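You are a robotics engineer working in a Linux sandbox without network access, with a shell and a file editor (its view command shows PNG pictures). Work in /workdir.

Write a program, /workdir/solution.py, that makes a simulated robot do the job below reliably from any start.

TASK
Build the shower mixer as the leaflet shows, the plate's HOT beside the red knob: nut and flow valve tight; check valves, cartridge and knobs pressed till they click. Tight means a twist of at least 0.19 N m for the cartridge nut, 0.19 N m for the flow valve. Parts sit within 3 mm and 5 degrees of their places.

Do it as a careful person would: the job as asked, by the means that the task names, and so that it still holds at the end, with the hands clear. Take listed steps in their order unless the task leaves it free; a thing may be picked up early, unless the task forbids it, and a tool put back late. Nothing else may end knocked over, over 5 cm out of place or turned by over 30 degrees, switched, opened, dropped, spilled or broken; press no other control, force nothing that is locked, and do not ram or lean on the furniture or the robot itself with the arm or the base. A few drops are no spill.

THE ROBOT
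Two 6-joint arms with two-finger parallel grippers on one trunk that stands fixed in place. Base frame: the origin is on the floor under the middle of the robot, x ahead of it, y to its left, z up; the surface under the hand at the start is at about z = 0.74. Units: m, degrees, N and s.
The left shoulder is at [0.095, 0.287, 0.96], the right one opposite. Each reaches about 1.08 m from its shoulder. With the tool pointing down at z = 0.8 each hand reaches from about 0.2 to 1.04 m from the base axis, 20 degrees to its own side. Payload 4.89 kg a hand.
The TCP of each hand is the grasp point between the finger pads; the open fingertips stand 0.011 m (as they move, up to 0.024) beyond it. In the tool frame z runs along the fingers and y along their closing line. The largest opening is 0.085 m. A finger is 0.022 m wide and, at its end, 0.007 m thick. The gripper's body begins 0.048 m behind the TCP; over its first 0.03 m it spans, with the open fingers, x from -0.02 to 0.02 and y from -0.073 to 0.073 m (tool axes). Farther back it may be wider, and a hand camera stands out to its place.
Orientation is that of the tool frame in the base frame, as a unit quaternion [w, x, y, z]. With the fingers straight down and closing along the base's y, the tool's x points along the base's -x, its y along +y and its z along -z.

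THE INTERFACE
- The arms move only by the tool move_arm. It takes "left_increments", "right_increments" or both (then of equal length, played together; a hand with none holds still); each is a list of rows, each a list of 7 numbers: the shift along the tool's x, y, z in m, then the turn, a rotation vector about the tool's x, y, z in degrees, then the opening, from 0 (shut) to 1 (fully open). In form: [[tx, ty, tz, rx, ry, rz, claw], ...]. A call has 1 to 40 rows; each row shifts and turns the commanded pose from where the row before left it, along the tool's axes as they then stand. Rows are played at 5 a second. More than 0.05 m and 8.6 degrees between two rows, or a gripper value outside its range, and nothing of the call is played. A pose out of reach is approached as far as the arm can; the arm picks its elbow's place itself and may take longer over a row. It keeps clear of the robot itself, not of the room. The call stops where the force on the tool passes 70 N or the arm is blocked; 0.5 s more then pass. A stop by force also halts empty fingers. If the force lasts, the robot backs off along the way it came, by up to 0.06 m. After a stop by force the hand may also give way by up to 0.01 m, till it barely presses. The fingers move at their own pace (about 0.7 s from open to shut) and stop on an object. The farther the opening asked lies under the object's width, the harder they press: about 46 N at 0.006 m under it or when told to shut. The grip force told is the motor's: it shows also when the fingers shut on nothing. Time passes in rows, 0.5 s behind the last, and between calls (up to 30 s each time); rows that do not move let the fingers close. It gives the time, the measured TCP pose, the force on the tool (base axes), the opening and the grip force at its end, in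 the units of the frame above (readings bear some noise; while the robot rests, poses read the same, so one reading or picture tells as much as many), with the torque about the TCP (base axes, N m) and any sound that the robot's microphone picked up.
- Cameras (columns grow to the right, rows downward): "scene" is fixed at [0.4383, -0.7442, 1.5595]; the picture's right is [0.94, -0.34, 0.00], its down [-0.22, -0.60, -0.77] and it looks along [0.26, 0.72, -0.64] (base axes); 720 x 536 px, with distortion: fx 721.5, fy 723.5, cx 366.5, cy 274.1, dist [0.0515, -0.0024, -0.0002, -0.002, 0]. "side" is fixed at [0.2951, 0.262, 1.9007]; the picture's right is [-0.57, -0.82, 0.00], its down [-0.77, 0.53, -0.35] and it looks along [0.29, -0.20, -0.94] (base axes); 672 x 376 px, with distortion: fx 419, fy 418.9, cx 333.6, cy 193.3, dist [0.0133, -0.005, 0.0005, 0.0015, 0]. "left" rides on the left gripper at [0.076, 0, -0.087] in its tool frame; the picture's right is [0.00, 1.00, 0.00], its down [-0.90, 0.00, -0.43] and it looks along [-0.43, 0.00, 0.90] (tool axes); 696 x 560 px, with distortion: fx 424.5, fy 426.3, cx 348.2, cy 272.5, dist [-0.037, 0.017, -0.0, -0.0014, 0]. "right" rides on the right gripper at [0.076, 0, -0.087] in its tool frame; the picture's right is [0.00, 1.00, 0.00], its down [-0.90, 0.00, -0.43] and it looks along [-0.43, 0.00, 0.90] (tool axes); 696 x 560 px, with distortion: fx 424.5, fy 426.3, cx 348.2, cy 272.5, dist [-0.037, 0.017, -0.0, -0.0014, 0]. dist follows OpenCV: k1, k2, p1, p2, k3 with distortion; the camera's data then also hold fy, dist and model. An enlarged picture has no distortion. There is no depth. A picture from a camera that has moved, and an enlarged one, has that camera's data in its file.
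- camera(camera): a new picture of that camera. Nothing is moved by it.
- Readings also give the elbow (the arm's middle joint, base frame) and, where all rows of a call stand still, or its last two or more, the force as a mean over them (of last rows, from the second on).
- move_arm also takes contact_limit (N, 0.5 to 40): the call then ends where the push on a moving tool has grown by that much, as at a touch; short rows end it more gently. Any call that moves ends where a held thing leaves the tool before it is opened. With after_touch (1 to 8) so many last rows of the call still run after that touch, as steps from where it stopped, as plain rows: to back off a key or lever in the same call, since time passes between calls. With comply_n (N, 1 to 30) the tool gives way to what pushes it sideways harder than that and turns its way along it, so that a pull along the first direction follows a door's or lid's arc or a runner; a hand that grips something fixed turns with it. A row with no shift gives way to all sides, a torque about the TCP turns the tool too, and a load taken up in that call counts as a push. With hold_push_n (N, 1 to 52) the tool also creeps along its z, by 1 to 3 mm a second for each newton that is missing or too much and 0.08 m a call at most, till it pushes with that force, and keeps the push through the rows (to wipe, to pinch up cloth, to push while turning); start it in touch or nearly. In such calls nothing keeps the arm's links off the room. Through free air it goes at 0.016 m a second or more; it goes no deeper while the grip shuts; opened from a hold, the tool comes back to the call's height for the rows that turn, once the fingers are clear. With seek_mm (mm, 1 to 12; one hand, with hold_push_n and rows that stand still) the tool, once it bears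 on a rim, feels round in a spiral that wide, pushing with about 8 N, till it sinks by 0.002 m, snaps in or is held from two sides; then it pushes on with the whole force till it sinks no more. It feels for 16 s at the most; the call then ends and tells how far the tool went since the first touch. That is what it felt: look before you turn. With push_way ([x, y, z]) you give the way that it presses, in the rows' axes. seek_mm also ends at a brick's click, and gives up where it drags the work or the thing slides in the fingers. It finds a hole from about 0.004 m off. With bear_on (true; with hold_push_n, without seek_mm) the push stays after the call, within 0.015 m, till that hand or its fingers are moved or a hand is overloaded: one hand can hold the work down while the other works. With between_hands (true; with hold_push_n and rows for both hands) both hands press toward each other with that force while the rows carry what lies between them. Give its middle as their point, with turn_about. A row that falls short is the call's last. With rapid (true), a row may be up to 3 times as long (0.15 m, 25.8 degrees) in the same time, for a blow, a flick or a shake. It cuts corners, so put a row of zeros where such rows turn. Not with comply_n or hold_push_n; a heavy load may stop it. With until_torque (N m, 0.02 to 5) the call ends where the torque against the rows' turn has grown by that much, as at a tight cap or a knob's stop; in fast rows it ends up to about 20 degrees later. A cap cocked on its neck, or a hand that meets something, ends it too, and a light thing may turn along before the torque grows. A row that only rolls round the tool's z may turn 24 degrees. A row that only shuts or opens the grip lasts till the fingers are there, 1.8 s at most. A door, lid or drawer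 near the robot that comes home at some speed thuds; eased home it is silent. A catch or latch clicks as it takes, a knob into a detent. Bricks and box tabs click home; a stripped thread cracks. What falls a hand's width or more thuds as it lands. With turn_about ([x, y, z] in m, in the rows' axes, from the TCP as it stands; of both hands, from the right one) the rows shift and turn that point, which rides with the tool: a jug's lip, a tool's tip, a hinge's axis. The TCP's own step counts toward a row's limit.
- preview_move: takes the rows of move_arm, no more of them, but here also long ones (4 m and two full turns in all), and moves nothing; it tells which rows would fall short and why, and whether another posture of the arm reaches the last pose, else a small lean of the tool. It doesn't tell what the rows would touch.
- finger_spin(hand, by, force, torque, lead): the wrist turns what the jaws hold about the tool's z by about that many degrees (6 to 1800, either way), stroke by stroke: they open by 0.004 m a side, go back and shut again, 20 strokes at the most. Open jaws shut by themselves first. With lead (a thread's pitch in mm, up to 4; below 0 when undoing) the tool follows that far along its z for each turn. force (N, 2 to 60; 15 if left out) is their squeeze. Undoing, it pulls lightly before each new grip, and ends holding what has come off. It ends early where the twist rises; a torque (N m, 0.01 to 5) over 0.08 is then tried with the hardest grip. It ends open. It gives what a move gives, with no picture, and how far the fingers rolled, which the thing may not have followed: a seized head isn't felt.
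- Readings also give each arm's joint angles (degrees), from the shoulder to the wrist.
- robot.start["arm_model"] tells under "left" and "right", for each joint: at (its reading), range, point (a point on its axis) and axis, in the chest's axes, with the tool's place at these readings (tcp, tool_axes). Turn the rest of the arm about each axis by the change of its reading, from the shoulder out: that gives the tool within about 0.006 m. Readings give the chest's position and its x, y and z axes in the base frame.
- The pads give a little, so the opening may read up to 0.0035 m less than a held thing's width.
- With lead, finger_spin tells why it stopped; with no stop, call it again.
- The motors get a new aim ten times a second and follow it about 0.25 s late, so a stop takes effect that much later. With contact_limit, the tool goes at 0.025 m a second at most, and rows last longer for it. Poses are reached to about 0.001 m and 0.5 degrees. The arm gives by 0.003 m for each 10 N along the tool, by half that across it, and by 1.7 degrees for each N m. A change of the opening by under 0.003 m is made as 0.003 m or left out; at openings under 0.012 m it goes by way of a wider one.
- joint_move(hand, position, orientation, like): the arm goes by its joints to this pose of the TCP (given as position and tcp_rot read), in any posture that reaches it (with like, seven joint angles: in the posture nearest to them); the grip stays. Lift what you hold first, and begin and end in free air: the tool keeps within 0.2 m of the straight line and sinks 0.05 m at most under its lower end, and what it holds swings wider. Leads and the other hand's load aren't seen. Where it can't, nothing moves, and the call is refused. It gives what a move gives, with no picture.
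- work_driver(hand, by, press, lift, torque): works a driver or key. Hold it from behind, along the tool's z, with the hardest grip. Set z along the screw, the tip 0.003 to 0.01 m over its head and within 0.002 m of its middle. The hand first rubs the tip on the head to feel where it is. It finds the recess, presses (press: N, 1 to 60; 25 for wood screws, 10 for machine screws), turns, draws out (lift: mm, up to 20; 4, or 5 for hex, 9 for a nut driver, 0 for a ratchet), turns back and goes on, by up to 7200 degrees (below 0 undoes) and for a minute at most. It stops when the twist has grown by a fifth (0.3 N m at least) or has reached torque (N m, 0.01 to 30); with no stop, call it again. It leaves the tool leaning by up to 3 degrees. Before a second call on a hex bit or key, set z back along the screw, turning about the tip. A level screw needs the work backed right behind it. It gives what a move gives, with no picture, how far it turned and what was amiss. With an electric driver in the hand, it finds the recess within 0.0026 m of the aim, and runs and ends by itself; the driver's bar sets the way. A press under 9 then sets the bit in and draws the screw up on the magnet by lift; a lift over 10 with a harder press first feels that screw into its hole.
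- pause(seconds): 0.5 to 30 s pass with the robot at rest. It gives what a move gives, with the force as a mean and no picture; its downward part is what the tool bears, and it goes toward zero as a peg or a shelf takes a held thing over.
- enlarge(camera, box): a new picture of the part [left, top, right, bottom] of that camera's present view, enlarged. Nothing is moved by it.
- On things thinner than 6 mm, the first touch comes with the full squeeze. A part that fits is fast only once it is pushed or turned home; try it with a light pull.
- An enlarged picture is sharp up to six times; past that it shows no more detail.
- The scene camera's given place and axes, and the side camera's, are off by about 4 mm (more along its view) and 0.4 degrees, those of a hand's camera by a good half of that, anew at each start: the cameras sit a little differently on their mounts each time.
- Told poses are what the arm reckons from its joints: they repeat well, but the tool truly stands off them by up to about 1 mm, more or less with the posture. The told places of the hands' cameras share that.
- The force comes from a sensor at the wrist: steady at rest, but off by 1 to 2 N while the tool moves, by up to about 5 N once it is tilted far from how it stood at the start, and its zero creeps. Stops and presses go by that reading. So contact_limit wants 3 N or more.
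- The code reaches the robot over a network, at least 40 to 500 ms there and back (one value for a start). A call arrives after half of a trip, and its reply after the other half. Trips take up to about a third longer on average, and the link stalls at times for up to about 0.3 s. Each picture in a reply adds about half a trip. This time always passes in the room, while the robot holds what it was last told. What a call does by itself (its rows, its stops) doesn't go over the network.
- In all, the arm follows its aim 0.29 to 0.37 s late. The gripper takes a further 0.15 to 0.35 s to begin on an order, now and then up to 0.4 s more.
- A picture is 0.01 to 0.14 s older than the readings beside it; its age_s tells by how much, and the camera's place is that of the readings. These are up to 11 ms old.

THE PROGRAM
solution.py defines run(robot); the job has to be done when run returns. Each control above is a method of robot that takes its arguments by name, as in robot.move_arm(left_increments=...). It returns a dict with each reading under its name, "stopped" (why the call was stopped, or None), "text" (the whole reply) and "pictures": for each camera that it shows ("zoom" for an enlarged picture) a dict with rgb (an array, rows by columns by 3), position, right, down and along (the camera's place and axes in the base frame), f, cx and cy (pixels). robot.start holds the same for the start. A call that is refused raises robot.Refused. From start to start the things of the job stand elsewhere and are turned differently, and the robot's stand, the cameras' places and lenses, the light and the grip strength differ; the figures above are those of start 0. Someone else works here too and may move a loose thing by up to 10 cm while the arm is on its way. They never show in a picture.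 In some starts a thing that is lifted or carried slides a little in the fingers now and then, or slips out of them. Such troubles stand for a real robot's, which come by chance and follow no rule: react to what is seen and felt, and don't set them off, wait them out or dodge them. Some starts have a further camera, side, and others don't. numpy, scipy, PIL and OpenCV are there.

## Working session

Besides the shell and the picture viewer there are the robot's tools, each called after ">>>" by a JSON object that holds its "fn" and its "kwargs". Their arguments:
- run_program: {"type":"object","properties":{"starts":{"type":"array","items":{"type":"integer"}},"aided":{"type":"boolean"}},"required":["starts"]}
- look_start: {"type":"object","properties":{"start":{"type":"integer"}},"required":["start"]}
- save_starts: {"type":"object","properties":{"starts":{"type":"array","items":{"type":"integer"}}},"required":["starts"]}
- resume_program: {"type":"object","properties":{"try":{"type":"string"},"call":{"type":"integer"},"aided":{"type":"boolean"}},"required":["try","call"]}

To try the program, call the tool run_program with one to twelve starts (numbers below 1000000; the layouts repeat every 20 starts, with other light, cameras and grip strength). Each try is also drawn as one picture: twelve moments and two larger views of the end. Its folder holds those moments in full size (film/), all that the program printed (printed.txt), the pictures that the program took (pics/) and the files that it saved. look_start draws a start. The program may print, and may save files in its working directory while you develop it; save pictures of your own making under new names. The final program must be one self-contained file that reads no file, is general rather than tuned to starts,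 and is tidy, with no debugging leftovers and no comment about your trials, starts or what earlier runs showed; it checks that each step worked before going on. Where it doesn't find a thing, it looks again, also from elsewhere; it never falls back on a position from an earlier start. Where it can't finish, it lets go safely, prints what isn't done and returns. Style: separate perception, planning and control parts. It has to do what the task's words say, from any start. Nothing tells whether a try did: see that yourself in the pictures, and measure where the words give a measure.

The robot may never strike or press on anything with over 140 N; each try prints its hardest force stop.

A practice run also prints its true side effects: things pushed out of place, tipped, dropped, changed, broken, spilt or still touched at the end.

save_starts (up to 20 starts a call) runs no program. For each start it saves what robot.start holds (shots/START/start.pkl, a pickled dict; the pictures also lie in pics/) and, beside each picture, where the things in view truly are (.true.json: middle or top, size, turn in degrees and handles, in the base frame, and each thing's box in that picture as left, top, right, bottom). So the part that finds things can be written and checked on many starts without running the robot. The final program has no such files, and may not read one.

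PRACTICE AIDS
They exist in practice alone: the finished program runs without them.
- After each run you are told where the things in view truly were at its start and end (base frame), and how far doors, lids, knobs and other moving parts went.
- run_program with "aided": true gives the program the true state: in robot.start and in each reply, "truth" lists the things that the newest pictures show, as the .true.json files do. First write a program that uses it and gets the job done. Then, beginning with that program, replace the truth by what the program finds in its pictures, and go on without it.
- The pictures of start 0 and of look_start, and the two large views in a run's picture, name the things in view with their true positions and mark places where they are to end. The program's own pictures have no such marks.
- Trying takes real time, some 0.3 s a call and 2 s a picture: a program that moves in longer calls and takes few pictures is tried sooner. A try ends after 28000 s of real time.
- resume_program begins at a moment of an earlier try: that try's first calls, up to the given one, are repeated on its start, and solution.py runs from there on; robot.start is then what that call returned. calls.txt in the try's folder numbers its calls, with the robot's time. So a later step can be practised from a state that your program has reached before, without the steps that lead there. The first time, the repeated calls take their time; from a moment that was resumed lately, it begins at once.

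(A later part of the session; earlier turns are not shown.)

```bash
cd /workdir && cat src/h_job.py
```

```text
# ======================================================================================
# Control: the job
# ======================================================================================

SIDES = {"left": 1, "right": -1}
TIGHT = 0.3
PRESS_FORCES = (12, 22, 32, 42, 52)
HANDLINGS = 16


class Job:
    """Finds the things and fits the parts one by one, checking each step and trying anew after a setback."""

    def __init__(self, robot):
        readings = dict(robot.start)
        chest = Pose(robot.start["chest position"], orthonormal(np.array(robot.start["chest axes"], float).T))
        self.arms = {side: Arm(robot, side, readings) for side in SIDES}
        self.scene = Scene()
        self.planner = Planner(self.scene, {side: Kinematics(robot.start["arm_model"][side], chest) for side in SIDES})
        self.working = None
        self.failed_grasps = []

    def build(self):
        self.get_to_know_the_table()
        for part in self.scene.parts:
            self.fit(part)
            print(f"{part.name}: fitted")

    # ---- moving about ----

    @staticmethod
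    def parking(side):
        return Pose([0.4, 0.62 * SIDES[side], TABLE + 0.36], TOOL_DOWN)

    def use(self, side):
        """Gives an arm, once the other is out of its way."""
        if self.working not in (None, side):
            self.park()
        self.working = side
        return self.arms[side]

    def park(self):
        if self.working is not None:
            self.travel(self.arms[self.working], self.parking(self.working))
            self.working = None

    def travel(self, arm, goal):
        """Brings the tool to the goal or, if things are near it or a part is carried, to a free pose above it."""
        route = self.planner.route(arm.side, arm.pose, goal, arm.load)
        if route is None:
            raise Setback("no way leads there")
        if not arm.load and arm.opening < WIDEST:
            arm.move(route[:1])
            arm.opening = WIDEST
        arm.move(route, CARRYING if arm.load else FAST)

    def tour(self, target, distance, count, sides=tuple(SIDES)):
        """Yields an arm at each of so many viewpoints of the target, each as unlike the earlier ones as can be."""
        options = {side: self.planner.viewpoints(side, target, distance) for side in sides}
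        side = max(sides, key=lambda side: (min(len(options[side]), 12), side == self.working))
        poses, taken = options[side], []
        while poses and len(taken) < count:
            pose = max(poses, key=lambda pose: min((pose.gap(other)[1] for other in taken), default=0))
            poses.remove(pose)
            arm = self.use(side)
            if self.planner.route(side, arm.pose, pose):
                self.travel(arm, pose)
                taken.append(pose)
                yield arm

    # ---- looking ----

    def survey(self, turned):
        """Views of all of the table within reach, from above everything on it."""
        views = []
        for side, sign in SIDES.items():
            arm = self.use(side)
            for x, y, pitch in ((0.40, 0.48, 25), (0.64, 0.48, 33), (0.64, 0.16, 33), (0.40, 0.16, 25)):
                pose = looking_at(np.array([x, sign * y, TABLE + 0.44]), 0.0, -sign * turned, pitch)
                if self.scene.body is None:
                    arm.move([pose])
                else:
                    self.travel(arm, pose)
                views.append(arm.look())
            arm.move([self.parking(side)])
            self.working = None
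        return views

    def get_to_know_the_table(self):
        for side, arm in self.arms.items():
            arm.opening = WIDEST
            arm.move([arm.pose.raised(max(0.0, self.parking(side).p[2] - arm.pose.p[2])), self.parking(side)])
        views = []
        for turned in (0, 35):
            views += self.survey(turned)
            for arm in self.arms.values():
                learn_table_tint(arm.camera, [view for view in views if view.camera is arm.camera])
            evidence = [Evidence(view) for view in views]
            if self.scene.find_fixtures(evidence):
                break
        else:
            raise Failure("the mixer's body is not in sight")
        self.scene.find_parts(evidence)
        nearer, farther = sorted(SIDES, key=lambda side: SIDES[side] * self.scene.body.p[1], reverse=True)
        bodies = {side: self.calibrate(side) for side in (farther, nearer)}
        self.scene.body = Pose([*bodies[nearer].p[:2], TABLE], bodies[nearer].R)
        for side, body in bodies.items():
            self.arms[side].camera.offset = self.scene.body.p - body.p
        self.scene.find_leaflet(evidence)
        self.scene.find_parts(evidence)

    def calibrate(self, side):
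        """Looks at the body from unlike directions to learn a camera's mounting; gives the body's pose."""
        scene, views, fits = self.scene, [], []
        middle = scene.body.apply(BODY.middle)
        freedoms = shifts(4 * MM, EX, EY, EZ) + turns(2, EZ) + turns(0.5, EX, EY)
        for arm in self.tour(middle, 0.27, 12, [side]):
            view = arm.look(middle, 0.19)
            fit, quality = fit_shape(view, BODY, scene.body, freedoms)
            if quality > FITTED_QUALITY:
                if not views and not blue_toward_origin(view, fit):
                    scene.body, fit = (pose @ Pose(R=turn(EZ, 180)) for pose in (scene.body, fit))
                views.append(view)
                fits.append(fit)
            if len(views) == 4:
                break
        if len(views) < 2:
            raise Failure(f"the {side} camera gets no good view of the body")
        return calibrate(self.arms[side].camera, views, fits)

    def hunt(self, part):
        """Looks for a part around where it last was, then all over the table and on the body."""
        if part.last_seen is not None and self.examine(part, part.last_seen):
            return
        for turned in (0, 35):
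            evidence = [Evidence(view) for view in self.survey(turned)]
            self.scene.find_parts(evidence)
            if self.visit(part, self.scene.candidates(evidence, part)) or self.examine(part, self.scene.body.p):
                return
        raise Failure(f"the {part.name} is nowhere in sight")

    def examine(self, part, near):
        """Looks around a place from several sides; tells whether the part was found, on the table or off it."""
        scene, target = self.scene, np.array([*near[:2], TABLE + 0.02])
        evidence = [Evidence(arm.look()) for arm in self.tour(target, 0.3, 3)]
        if not evidence:
            return False
        scene.review(evidence[0], but=part)
        return (self.visit(part, scene.candidates(evidence, part, target, 0.25))
                or self.visit(part, scene.perches(evidence, part, target, 0.15))
                or self.visit(part, [scene.on_its_way_in(evidence, part)]))

    def visit(self, part, poses):
        """Goes to look at the places of the likeliest poses; tells whether the part was found at one."""
        return any(self.verify(arm, part, group) for group in by_place(part.shape, poses)[:3]
                   for arm in self.tour(group[0].apply(part.shape.middle), 0.2 + part.shape.radius, 2))

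    def verify(self, arm, part, poses):
        """Sets the part's pose by an enlarged view of the place of some rough ones; tells whether it is there."""
        view = arm.look(poses[0].apply(part.shape.middle), 2.4 * part.shape.radius)
        part.place(self.scene.identify(view, part, poses))
        return part.pose is not None

    def look_closely(self, arm, part):
        """Brings the part's pose, and its neighbours', up to date from where the hand is."""
        evidence = Evidence(arm.look())
        poses = [part.pose] + self.scene.candidates([evidence], part, part.last_seen, 0.13)
        if not any(self.verify(arm, part, group) for group in by_place(part.shape, poses)[:2]):
            raise Setback("it is not where it was")
        self.scene.review(evidence, but=part)

    @staticmethod
    def look_at_load(arm):
        """Brings the pose of the part in the hand up to date; tells whether it was seen."""
        load, shape = arm.load, arm.load.part.shape
        view = arm.look((arm.pose @ load.pose).apply(shape.middle), 2.3 * shape.radius)
        seen = fit_in_hand(view, load.part, arm.pose, load.pose)
        load.pose = seen or load.pose
        return seen is not None

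    def looks_seated(self, arm, part):
        """Whether the part shows on its seat, from where the hand is or else from other sides."""
        middle = self.scene.seat(part).apply(part.shape.middle)
        arm.open(WIDEST)
        return any(self.scene.seated(arm.look(middle, 0.18), part)
                   for arm in itertools.chain([arm], self.tour(middle, 0.22, 2)))

    # ---- handling ----

    def fit(self, part):
        """Handles the part, as often as it takes, till it is fitted."""
        self.failed_grasps = []
        for arm in self.arms.values():
            arm.clicked = False
        for _ in range(HANDLINGS):
            try:
                self.handle(part)
            except Setback as setback:
                print(f"{part.name}: {setback}")
                self.back_off(part)
            if part.fitted:
                return
        raise Failure(f"the {part.name} could not be fitted")

    def handle(self, part):
        """Takes the part and fits it, or puts it down in a way that brings it nearer to that."""
        if part.pose is None:
            self.hunt(part)
        plan = self.approach(part)
        arm = self.arms[plan.side]
        self.take(arm, part, plan)
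        if plan.fits:
            self.fasten(arm, plan, self.insert(arm, plan))
        else:
            self.put_down(arm, plan)

    def back_off(self, part):
        """Frees the working hand after a setback and lifts it clear."""
        if self.working is None:
            return
        arm = self.arms[self.working]
        part.fitted = part.clicks and arm.clicked
        if arm.load and not part.fitted:
            with contextlib.suppress(Setback):
                self.set_aside(arm)
        if arm.opening == 0 and part.pose is None:
            part.last_seen = arm.pose.p
        with contextlib.suppress(Setback):
            if arm.opening == 0 and arm.width > 4 * MM:
                arm.open(min(arm.width + 0.01, WIDEST))
            arm.rise(0.06)

    def approach(self, part):
        """Plans the part's next handling and brings the hand over it, planning anew from a close look."""
        def bias(plan):
            angle = self.arms[plan.side].pose.gap(plan.grasp)[1]
            failures = sum(np.all(np.less(plan.grasp.gap(grasp), (0.015, 20))) for grasp in self.failed_grasps)
            return 0.4 * (plan.side != self.working) + 2 * failures + (0.8 * ramp(angle, 0, 25) if looks else 0)

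        for looks in range(4):
            plan = self.planner.plan(part, bias)
            if plan is None:
                part.pose = None
                raise Setback("no grasp is free")
            arm = self.use(plan.side)
            shift = np.linalg.norm((arm.pose.p - plan.grasp.p)[:2])
            if looks and shift < 0.012 and arm.pose.gap(plan.grasp)[1] < 12:
                return plan
            self.failed_grasps.append(plan.grasp)
            self.travel(arm, plan.grasp.raised(LOOK_HEIGHT))
            self.failed_grasps.pop()
            if looks < 3:
                self.look_closely(arm, part)
        return plan

    def take(self, arm, part, plan):
        """Grips the part as planned, the pads coming down in their own plane; a started thread is undone."""
        self.failed_grasps.append(plan.grasp)
        grip, closing = plan.grip, plan.grasp.R[:, 1]
        upward = EZ - closing[2] * closing
        arm.open(plan.opening)
        arm.move([plan.grasp.shifted(upward / upward[2] * (arm.pose.p[2] - plan.grasp.p[2]))], CARRYING)
        if arm.feel(plan.grasp) > 2.5 * MM:
            raise Setback("the fingers met something on their way down")
        held = arm.pose.inverse() @ part.pose
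        if part.lead and self.scene.entered(part):
            arm.spin(-1440, part.lead, 2 * TIGHT)
        part.pose = None
        arm.grasp(grip.width * MM)
        self.failed_grasps.pop()
        aside = held.apply(np.array([0, grip.y, (grip.low + grip.high) / 2]) * MM)[1]
        arm.load = Load(part, held.shifted(-aside * EY), arm.width)

    def put_down(self, arm, plan):
        load, goal = arm.load, plan.goal
        self.travel(arm, load.tool_for(goal))
        arm.feel(load.tool_for(goal).raised(0.012))
        self.look_at_load(arm)
        arm.feel(load.tool_for(goal).raised(0.008))
        arm.feel(load.tool_for(goal).raised(-0.006), CREEPING)
        position = (arm.pose @ load.pose).p
        arm.open(plan.opening)
        load.part.place(Pose([*position[:2], goal.p[2]], goal.R))
        arm.rise(0.03)

    def set_aside(self, arm):
        """Lowers a part onto a free patch of the table, with room for however it may hang in the fingers."""
        part, lowest = arm.load.part, (arm.pose @ arm.load.pose).raised(-0.04)
        arm.load.pose = arm.pose.inverse() @ lowest
        middle = lowest.apply(part.shape.middle)
        for spot in self.planner.free_spots(part, arm.side, middle, Relief(self.scene.things())):
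            goal = arm.pose.shifted((spot - middle) * [1, 1, 0])
            if self.planner.route(arm.side, arm.pose, goal, arm.load):
                self.travel(arm, goal)
                break
        arm.feel(arm.pose.raised(TABLE - arm.pose.p[2]))

    def insert(self, arm, plan):
        """Brings the held part into its seat; gives the tool's pose in line with the seat."""
        load, part = arm.load, arm.load.part
        rise = (part.clear - part.seat[2]) * MM
        planned = load.tool_for(plan.goal)
        self.travel(arm, planned)
        for _ in range(4):
            arm.feel(load.tool_for(plan.goal).raised(rise + 0.009))
            if not self.look_at_load(arm) or load.tool_for(plan.goal).gap(planned)[1] > 10:
                break
            view = arm.look(self.scene.body.apply(BODY.middle), 0.18)
            shift = self.scene.body_shift(view, [(part.shape, arm.pose @ load.pose)])
            seated = shift @ load.tool_for(plan.goal)
            arm.feel(seated.raised(rise + 0.003))
            if self.engage(arm, seated, pushing=plan.grip.y == 0):
                return shift @ planned
            arm.move([arm.pose.raised(seated.p[2] + rise + 0.005 - arm.pose.p[2])], SLOW)
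        raise Setback("it will not go in as it is held")

    @staticmethod
    def engage(arm, seated, pushing):
        """Lowers the part by feel, pushing and seeking if it may; tells whether it has found its way in."""
        def inside():
            return arm.pose.p[2] - seated.p[2] < arm.load.part.engaged * MM

        arm.feel(seated.raised(-3 * MM), CREEPING)
        for _ in range(4):
            before = arm.pose.p[2]
            if not inside():
                arm.wait(6, hold_push_n=7 if pushing else 2)
            if before - arm.pose.p[2] < 1.5 * MM:
                break
        if pushing and not inside():
            arm.wait(5, hold_push_n=10, seek_mm=3)
            arm.wait(8, hold_push_n=7)
        return inside()

    def fasten(self, arm, plan, centred):
        """Makes a part fast that has found its way in, lets go and checks the outcome."""
        part = arm.load.part
        arm.push(PRESS_FORCES if part.clicks else [6])
        pose = arm.pose @ arm.load.pose
        arm.open((plan.grip.width + 12) * MM)
        part.place(pose)
        if part.lead:
            arm.feel(centred.raised(arm.pose.p[2] - centred.p[2]))
            if not any(arm.spin(720, part.lead, TIGHT) for _ in range(4)):
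                raise Setback("it does not get tight")
        if part.clicks and not (arm.clicked or self.press_with_fingertips(arm, part, centred)):
            raise Setback("it does not click")
        arm.rise(LOOK_HEIGHT)
        if not (part.clicks or self.looks_seated(arm, part)):
            raise Setback("it is not down on its seat")
        part.fitted = True

    def press_with_fingertips(self, arm, part, centred):
        """Presses the part's top with the shut fingers; tells whether it clicked."""
        top = Pose(self.scene.seat(part).apply(2 * part.shape.middle), centred.R).raised(fingertip(0.0))
        arm.rise(top.p[2] + 0.035 - arm.pose.p[2])
        arm.open(0.0)
        arm.move([top.raised(0.035)], CARRYING)
        arm.feel(top.raised(-2 * MM))
        return arm.push(PRESS_FORCES)


def run(robot):
    job = Job(robot)
    try:
        job.build()
    except (Failure, Setback) as reason:
        print(f"giving up, since {reason}; not fitted:", ", ".join(part.name for part in job.scene.loose()))
    try:
        job.park()
    except Setback as setback:
        print(f"the hand could not be parked: {setback}")
```

```bash
cd /workdir && cat src/a_geometry.py src/b_shapes.py
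```

```text
import collections
import contextlib
import functools
import itertools
from dataclasses import dataclass, replace

import cv2
import numpy as np
from scipy import ndimage, optimize
from scipy.spatial import ConvexHull
from scipy.spatial.transform import Rotation

# ======================================================================================
# Geometry
# ======================================================================================

MM = 1e-3
TABLE = 0.74
EX, EY, EZ = np.eye(3)
TOOL_DOWN = np.diag([-1.0, 1.0, -1.0])


def unit(v):
    v = np.asarray(v, float)
    return v / np.maximum(np.linalg.norm(v, axis=-1, keepdims=True), 1e-12)


def turn(axis, degrees):
    return Rotation.from_rotvec(np.multiply.outer(np.radians(degrees), unit(axis))).as_matrix()


def rotvec(R):
    return Rotation.from_matrix(R).as_rotvec()


def heading(degrees):
    return np.array([np.cos(np.radians(degrees)), np.sin(np.radians(degrees)), 0.0])


def bearing(v):
    return np.degrees(np.arctan2(v[..., 1], v[..., 0]))


def wrapped(degrees):
    return (degrees + 180) % 360 - 180


def angle_between(a, b):
    return np.degrees(np.arccos(np.clip(unit(a) @ unit(b), -1.0, 1.0)))


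def shortest_turn(a, b):
    """The smallest rotation that takes direction a to direction b."""
    axis = np.cross(unit(a), unit(b))
    if np.linalg.norm(axis) < 1e-9:
        axis = np.cross(a, EX if abs(unit(a)[0]) < 0.9 else EY)
    return turn(axis, angle_between(a, b))


class Pose:
    """A rigid placement: rotation R and position p."""

    def __init__(self, p=(0.0, 0.0, 0.0), R=np.eye(3)):
        self.p = np.array(p, float)
        self.R = np.array(R, float)

    def __matmul__(self, other):
        return Pose(self.R @ other.p + self.p, self.R @ other.R)

    def inverse(self):
        return Pose(-self.R.T @ self.p, self.R.T)

    def apply(self, points):
        return np.asarray(points) @ self.R.T + self.p

    def local(self, points):
        return (np.asarray(points) - self.p) @ self.R

    def shifted(self, by):
        return Pose(self.p + by, self.R)

    def raised(self, by):
        return self.shifted(by * EZ)

    def gap(self, other):
        """Distance (m) and angle (degrees) to another pose."""
        return np.linalg.norm(self.p - other.p), np.degrees(np.linalg.norm(rotvec(self.R.T @ other.R)))

    def turned(self, R, about):
        return Pose(R @ (self.p - about) + about, R @ self.R)

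    def twisted(self, twist, about):
        """Shifted by twist[:3] and turned by the rotation vector twist[3:] about a point."""
        return self.turned(Rotation.from_rotvec(twist[3:]).as_matrix(), about).shifted(twist[:3])

    @property
    def axis(self):
        return self.R[:, 2]

    @property
    def yaw(self):
        return bearing(self.R[:, 1]) - 90

    @property
    def tilt(self):
        return angle_between(self.axis, EZ)


def stacked(poses):
    return np.array([pose.p for pose in poses]), np.array([pose.R for pose in poses])


def carried(points, positions, rotations):
    """The points of a moving frame at each of its poses."""
    return points @ rotations.transpose(0, 2, 1) + positions[:, None]


def thinned(points, count):
    return points[np.random.default_rng(0).permutation(len(points))[:count]]


def ramp(value, start, end):
    return np.clip((value - start) / (end - start), 0, 1)


def orthonormal(M):
    u, _, vt = np.linalg.svd(M)
    return u @ vt


# ======================================================================================
# Shapes of the things (sizes in mm; z along a part's axis, from its foot)
# ======================================================================================

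WOOD, BRASS, RED, BLUE, PALE, DARK, STEEL, UNPAINTED = range(8)


def between(start, end, spacing, most=10000):
    """Evenly spread points on a line."""
    start, end = np.array(start, float), np.array(end, float)
    count = int(np.clip(np.linalg.norm(end - start) / spacing + 0.5, 1, most))
    return start + ((np.arange(count) + 0.5) / count)[:, None] * (end - start)


def circle(x, y, radius, height, spacing):
    """Evenly spread points on a level circle, and its tangents there."""
    a = np.linspace(0, 2 * np.pi, int(2 * np.pi * radius / spacing) + 1, endpoint=False)
    return np.c_[x + radius * np.cos(a), y + radius * np.sin(a), 0 * a + height], np.c_[-np.sin(a), np.cos(a), 0 * a]


def box_surface(low, high, spacing):
    """Evenly spread points on the faces of an axis-aligned box."""
    steps = [np.linspace(a, b, int(np.ceil((b - a) / spacing)) + 1) for a, b in zip(low, high)]
    points = np.stack(np.meshgrid(*steps), -1).reshape(-1, 3)
    return points[(np.isclose(points, low) | np.isclose(points, high)).any(1)]


def box_hides(points, eye, low, high):
    """Whether the sight lines from the points to the eye pass through an axis-aligned box."""
    way = eye - points
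    way = np.where(np.abs(way) < 1e-9, 1e-9, way)
    a, b = (low - points) / way, (high - points) / way
    enter, leave = np.minimum(a, b).max(-1), np.maximum(a, b).min(-1)
    return (enter < leave) & (leave > 0) & (enter < 1)


def block(low, high):
    return lambda points: ((points >= low) & (points <= high)).all(1)


def band(inner, outer, low, high, x=0.0, y=0.0):
    def covers(points):
        radius = np.hypot(points[:, 0] - x, points[:, 1] - y)
        return (radius >= inner) & (radius <= outer) & (points[:, 2] >= low) & (points[:, 2] <= high)
    return covers


class Shape:
    """Turned sections and boxes, with their colours and the circles, cylinder walls and lines that show as edges."""

    EDGE_SPACING = 1.1
    SIGHT_STEPS = np.r_[np.arange(0.6, 8, 0.6), np.arange(8, 90, 2.0)]

    def __init__(self, middle, colour, sections=(), boxes=(), paint=(), circles=(), walls=(), lines=(), grain=1.0):
        self.middle, self.colour, self.walls, self.grain = np.array([0, 0, middle]) * MM, colour, walls, grain * MM
        self.boxes = np.array(boxes, float).reshape(-1, 2, 3)
        self.sections = []
        surface = [box_surface(low, high, grain) for low, high in self.boxes]
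        for x, y, outline in sections:
            table = np.zeros((1200, 400), np.uint8)
            cv2.fillPoly(table, [np.round(np.array(outline) * 10 + [0, 10]).astype(np.int32)], 1)
            self.sections.append((x, y, cv2.erode(table, np.ones((5, 5), np.uint8)) > 0))
            for start, end in zip(outline, outline[1:] + outline[:1]):
                surface += [circle(x, y, r, h, grain)[0] for r, h in [start, *between(start, end, grain)]]
        surface = np.vstack(surface)
        self.surface, self.colours = surface * MM, np.full(len(surface), colour)
        for patch_colour, covers in paint:
            self.colours[covers(surface)] = patch_colour
        self.hull = self.surface[ConvexHull(surface).vertices]
        self.radius = np.linalg.norm(self.hull - self.middle, axis=1).max()
        edges = [circle(*c, self.EDGE_SPACING) for c in circles] + [self._line(*ends) for ends in lines]
        self.fixed_edges = [tuple(map(np.vstack, zip(*edges)))]

    def _line(self, start, end):
        points = between(start, end, 0.7 * self.EDGE_SPACING, 40)
        return points, np.tile(unit(np.subtract(end, start)), (len(points), 1))

    def edges(self, eye):
        """Points and tangents of the edges seen from the eye, in the shape's frame (m)."""
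        edges = list(self.fixed_edges)
        for x, y, radius, low, high in self.walls:
            way = eye[:2] / MM - [x, y]
            if np.linalg.norm(way) > 1.5 * radius:
                aside = np.degrees(np.arccos(radius / np.linalg.norm(way)))
                for side in (aside, -aside):
                    foot = np.array([x, y, 0]) + radius * heading(bearing(way) + side)
                    edges.append(self._line(foot + low * EZ, foot + high * EZ))
        points, tangents = map(np.vstack, zip(*edges))
        seen = ~self.hides(points * MM, eye)
        return points[seen] * MM, tangents[seen]

    def hides(self, points, eye):
        """Whether the shape stands between the points and the eye, all in its own frame (m)."""
        sight = points[:, None] / MM + unit(eye - points)[:, None] * self.SIGHT_STEPS[:, None]
        hidden = np.zeros(len(points), bool)
        for x, y, table in self.sections:
            radius = np.minimum(np.hypot(sight[..., 0] - x, sight[..., 1] - y) * 10 + 0.5, table.shape[1] - 1)
            height = np.clip(sight[..., 2] * 10 + 10.5, 0, table.shape[0] - 1)
            hidden |= table[height.astype(int), radius.astype(int)].any(1)
        for low, high in self.boxes:
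            hidden |= box_hides(points / MM, eye / MM, low + 0.25, high - 0.25)
        return hidden


class Group:
    """Shapes at fixed poses in one frame, whose edges are fitted as one."""

    def __init__(self, members):
        self.members = members
        self.middle = members[0][1].apply(members[0][0].middle)

    def edges(self, eye):
        edges = []
        for shape, pose in self.members:
            points, tangents = shape.edges(pose.local(eye))
            points, tangents = pose.apply(points), tangents @ pose.R.T
            for other, other_pose in self.members:
                if other_pose is not pose:
                    seen = ~other.hides(other_pose.local(points), other_pose.local(eye))
                    points, tangents = points[seen], tangents[seen]
            edges.append((points, tangents))
        return tuple(map(np.vstack, zip(*edges)))


SOCKET_X, BORE_Y = 17.0, 48.0


def body_shape():
    """The mixer's body on its board: x from the blue socket to the red, y toward the cartridge's bore."""
    sections, circles, walls, paint = [], [], [], [(UNPAINTED, block((-60, -110, 0), (60, 110, 19)))]
    for side, colour in ((-1, BLUE), (1, RED)):
        x, y = side * SOCKET_X, side * BORE_Y
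        sections += [(x, 0, [(7.3, 40), (7.3, 48.8), (8.5, 50), (10.75, 50), (10.75, 40)]),
                     (0, y, [(13.4, 40), (13.4, 68.5), (14.7, 70), (17.4, 70), (17.4, 47.5), (21.2, 47.5),
                             (22.6, 46.2), (22.6, 40)])]
        circles += [(x, 0, 10.75, 50), (x, 0, 8.5, 50), (x, 0, 10.75, 44.9), (0, y, 13.4, 68.5),
                    (0, y, 22.6, 46.2), (0, y, 22.6, 40), (side * 49, 95, 4, 18.3), (side * 49, -95, 4, 18.3)]
        walls += [(x, 0, 10.75, 45, 50), (0, y, 22.6, 40, 46)]
        paint += [(colour, band(0, 11, 45, 51, x=x)), (DARK, band(0, 14, 39, 62, y=y)),
                  (colour, block((side * 51 - 5, -11, 20), (side * 51 + 5, 11, 41)))]
    boxes = [((-57, -103.5, 0), (57, 103.5, 18)), ((-30, -78, 18), (30, 78, 40)), ((-55, -10, 18), (55, 10, 40)),
             ((-10, -95, 18), (10, 0, 40))]
    return Shape(45, BRASS, sections, boxes, paint, circles, walls, grain=1.5)


def plate_shape():
    """The cover plate, in the body's axes: its labels lie at -x, COLD and HOT at +y."""
    sections, circles, lines, paint = [], [], [], []
    for side in (-1, 1):
        y = side * BORE_Y
        sections.append((0, y, [(26.05, 3), (26.05, 14), (28.3, 14), (29.4, 13), (29.4, 3)]))
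        circles += [(0, y, 26.1, 13.7), (0, y, 28.3, 14), (0, y, 29.4, 13), (0, y, 29.4, 3)]
        lines += [((side * 55, -94, 3), (side * 55, 94, 3)), ((-54, side * 94.7, 3), (54, side * 94.7, 3))]
        lines += [((x, side * 10, 3), (x, side * 86, 3)) for x in (-48, -35)]
        lines += [((-48, side * end, 3), (-35, side * end, 3)) for end in (10, 86)]
        paint.append((UNPAINTED, band(0, 30, 0, 13.5, y=y)))
    paint += [(colour, block((-48, low, 2), (-35, high, 4))) for colour, low, high in
              ((DARK, -86, -10), (RED, 10, 48), (BLUE, 48, 86))]
    return Shape(3, PALE, sections, [((-55, -95, 0), (55, 95, 3))], paint, circles, (), lines, grain=1.5)


def leaflet_shape():
    """The leaflet's sheet: x out of its back, y along its foot, z up its slope."""
    corners = [(0, -210, 297), (0, -210, 0), (0, 210, 0), (0, 210, 297)]
    return Shape(0, PALE, boxes=[((0, -210, 0), (1, 210, 297))], lines=list(zip(corners, corners[1:])), grain=4.0)


def turned_shape(colour, outline, circles, walls, paint=(), lines=()):
    return Shape(max(h for _, h in outline) / 2, colour, [(0, 0, outline)], (), paint,
                 [(0, 0, *c) for c in circles], [(0, 0, *w) for w in walls], lines)


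def stem(foot):
    return [(r, foot + h) for r, h in ((4.4, 0), (4.4, 5), (4.9, 5), (4.9, 18.8), (3.4, 20), (0, 20))]


def check_valve_shape(colour):
    return turned_shape(
        colour, [(0, 0), (5.7, 0), (6.7, 1), (6.7, 22.2), (5.9, 23), (0, 23)],
        [(5.7, 0), (6.7, 1), (6.7, 4.3), (6.7, 5.7), (6.7, 22.2), (5.9, 23), (4.2, 23.2), (1.5, 23.35)],
        [(6.7, 1, 4), (6.7, 6, 22)], [(UNPAINTED, band(0, 4.2, 22.9, 24))])


def cartridge_shape():
    rings = (1.2, 3.75, 5.25, 7, 14, 15.75, 17.25, 19, 26, 28.25, 29.75, 33.4)
    return turned_shape(
        PALE, [(0, 0), (12, 0), (13, 1.2), (13, 33.4), (12.4, 34), (9, 34), (9, 51), (8, 52)] + stem(52),
        [(12, 0), (9, 34), (9, 51), (8, 52), (4.4, 52), (3.4, 72)] + [(13.03, h) for h in rings],
        [(13.05, 6, 15), (13.05, 18, 27), (9, 35, 51), (4.4, 52.5, 56.5), (4.95, 58, 70)],
        [(BRASS, band(0, 6, 52.2, 73))])


def flow_valve_shape():
    hexagon = []
    for angle in range(0, 360, 60):
        a, b = heading(angle), heading(angle + 60)
        hexagon += [(r * a + h * EZ, r * b + h * EZ) for r, h in ((20, 24), (20, 34.8), (18.8, 36))]
        hexagon.append((20 * a + 24 * EZ, 20 * a + 34.8 * EZ))
    return turned_shape(
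        BRASS, [(0, 0), (11.2, 0), (12.2, 1), (12.2, 11), (12.9, 11), (12.9, 24), (17.3, 24), (17.3, 35), (16.3, 36),
                (9, 36), (9, 45), (8, 46)] + stem(46),
        [(11.2, 0), (12.2, 1), (12.2, 2.95), (12.2, 5.05), (12.4, 11), (9, 36), (9, 45), (8, 46), (4.4, 46), (3.4, 66)],
        [(12.2, 5.5, 11), (12.9, 12, 24), (9, 36, 45), (4.4, 46.5, 50.5), (4.95, 52, 64)], (), hexagon)


def nut_shape():
    return turned_shape(
        BRASS, [(18, 0), (22, 0), (22.5, 0.5), (22.5, 20.75), (21.3, 22), (9.7, 22), (9.7, 20), (0, 20), (0, 19),
                (18, 19)],
        [(22.3, 0.5), (18, 0), (22.5, 20.75), (21.3, 22), (9.7, 21.7)], [(22.45, 2, 19)],
        [(DARK, band(0, 9.6, 18, 20.1))])


def sleeve_shape():
    return turned_shape(
        STEEL, [(23.2, 0), (28, 0), (28, 33.5), (25.65, 34), (25.65, 57), (24.7, 58), (23.2, 58)],
        [(28, 0.2), (28, 33.55), (25.65, 34.1), (25.65, 57), (24.7, 58), (23.2, 57.7), (23.2, 0.2)],
        [(28, 2, 33), (25.65, 35, 57)], [(UNPAINTED, band(25, 29, 1, 57)), (PALE, band(23.5, 25, 57.9, 59))])


def knob_shape(colour):
    return turned_shape(
        colour, [(0, 0), (22, 0), (22, 7.6), (21.4, 7.6), (21.4, 32.1), (19.85, 33.65), (0, 33.65)],
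        [(22, 0), (22, 7.6), (21.4, 32.1), (19.85, 33.65), (16.1, 34), (14.5, 34)], [(22, 0, 7.6), (22, 10, 30)],
        [(PALE if colour == DARK else UNPAINTED, band(14.7, 16.0, 33, 35))])


BODY, LEAFLET = body_shape(), leaflet_shape()
LEAFLET_LEAN = 27.0
LEAFLET_STAND = Shape(0, PALE, boxes=[((0, -210, 0), (200, 210, 2))], lines=[((0, -210, 0), (0, 210, 0))], grain=4.0)


# ======================================================================================
# The hand (tool frame)
# ======================================================================================

WIDEST = 0.085
CAMERA_AT, CAMERA_LEAN = np.array([0.076, 0.0, -0.087]), 25.5
WRIST_AT = np.array([0.0, 0.0, -0.242])
PAD_HALF_WIDTH, PAD_LENGTH, PALM_AT = 0.011, 0.0375, -0.048
PALM_BOXES = np.array([((-20, -70, -100), (20, 70, -48)), ((-38, -38, -200), (38, 38, -82)),
                       ((-55, -17, -123), (-30, 17, -86)), ((30, -19, -119), (98, 19, -84))]) * MM


def fingertip(width):
    """How far the fingertips stand beyond the TCP at an opening."""
    return np.interp(width / MM, [0, 14, 30, 45, 56, 70, 85], [24.3, 24.6, 23.6, 21.9, 19.9, 16.3, 11.2]) * MM


def finger_boxes(width):
    """Boxes around the pads, the fingers and their knuckles."""
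    half, tip = width / 2 / MM, fingertip(width) / MM
    one = np.array([((-11, half, tip - 37.5), (11, half + 7.5, tip)),
                    ((-11, half, tip - 37.5), (11, half + 13, tip - 6)),
                    ((-14, half + 2, tip - 45), (14, half + 22, tip - 28)),
                    ((-20, half + 2, tip - 80), (20, half + 32, tip - 40))]) * MM
    return np.vstack([one, np.sort(one * [1, -1, 1], 1)])


@functools.lru_cache(None)
def hand_points(width, spacing):
    fingers = [box_surface(low, high, spacing) for low, high in finger_boxes(width)]
    return np.vstack(fingers + [box_surface(low - 3 * MM, high + 3 * MM, 0.012) for low, high in PALM_BOXES])


def tool_axes(yaw, tilt=0.0):
    """The tool pointing down, tilted toward its heading, with the camera behind it."""
    return turn(EZ, yaw) @ turn(EY, -tilt) @ TOOL_DOWN


def looking_at(target, distance, yaw, pitch):
    """The tool's pose from which its camera looks at the target, pitched from straight down toward the heading."""
    axes = tool_axes(yaw, pitch - CAMERA_LEAN)
    return Pose(target - distance * tool_axes(yaw, pitch)[:, 2] - axes @ CAMERA_AT, axes)


# ======================================================================================
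# The parts, in the leaflet's order
# ======================================================================================


@dataclass(frozen=True)
class Grip:
    """A stretch along a part's axis where the fingers can hold it (mm).

    tips is the fingertips' height on the upright part when it is fitted by this grip; spins are the
    turns of the hand about the axis that suit it.
    """
    width: float
    low: float
    high: float
    tips: float = None
    y: float = 0.0
    spins: tuple = tuple(range(0, 360, 15))


@dataclass(eq=False)
class Part:
    """A part, its seat on the body (mm) and what is known of it.

    clear is the height of its foot above which it is free of its seat; within engaged of the seat it has found
    its way in. rests are the tilts at which it can lie on the table, the usual one first. symmetry is the turn
    after which it looks the same, 0 if it is round. lead is its thread's pitch.
    """
    name: str
    shape: Shape
    seat: tuple
    clear: float
    engaged: int
    grips: tuple
    rests: tuple
    clicks: bool = False
    lead: float = 0.0
    symmetry: float = 0.0
    pose: Pose = None
    last_seen: np.ndarray = None
    fitted: bool = False

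    def place(self, pose):
        self.pose = pose
        if pose is not None:
            self.last_seen = pose.apply(self.shape.middle)


def parts_in_order():
    valve, knob = (Grip(13.4, 1, 22, tips=12),), (Grip(44, 1, 32, tips=10),)
    sleeve, sleeve_grips = sleeve_shape(), (Grip(51.3, 35, 57, tips=38), Grip(56, 1, 33))
    hexagon = Grip(40, 24, 35, tips=26, spins=tuple(range(30, 360, 60)))
    cartridge_grips = Grip(18, 35, 51, tips=36), Grip(26, 2, 33), Grip(9.8, 58, 70)
    flow_valve_grips = hexagon, Grip(18, 37, 45), Grip(25.8, 2, 23), Grip(9.8, 52, 64)
    lengthwise = tuple(end + spin for end in (0, 180) for spin in (-30, -15, 0, 15, 30))
    collars = tuple(Grip(58.8, 4, 13, tips=4.5, y=y, spins=lengthwise) for y in (BORE_Y, -BORE_Y))
    return [
        Part("blue check valve", check_valve_shape(BLUE), (-SOCKET_X, 0, 40), 50, 5, valve, (90, 0, 180), clicks=True),
        Part("red check valve", check_valve_shape(RED), (SOCKET_X, 0, 40), 50, 5, valve, (90, 0, 180), clicks=True),
        Part("cartridge", cartridge_shape(), (0, BORE_Y, 40), 70, 24, cartridge_grips, (90, 0), clicks=True),
        Part("cartridge nut", nut_shape(), (0, BORE_Y, 56), 112, 7, (Grip(45, 1, 20, tips=4),), (0, 90, 180), lead=1.6),
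        Part("flow valve", flow_valve_shape(), (0, -BORE_Y, 46), 70, 8, flow_valve_grips, (80, 0), lead=1.5, symmetry=60),
        Part("cartridge's sleeve", sleeve, (0, BORE_Y, 40), 112, 3, sleeve_grips, (0, 90, 180)),
        Part("flow valve's sleeve", sleeve, (0, -BORE_Y, 40), 112, 3, sleeve_grips, (0, 90, 180)),
        Part("cover plate", plate_shape(), (0, 0, 74), 112, 3, collars, (0,), symmetry=360),
        Part("red knob", knob_shape(RED), (0, BORE_Y, 96), 112, 7, knob, (0, 90, 180), clicks=True),
        Part("black knob", knob_shape(DARK), (0, -BORE_Y, 96), 112, 7, knob, (0, 90, 180), clicks=True)]
```

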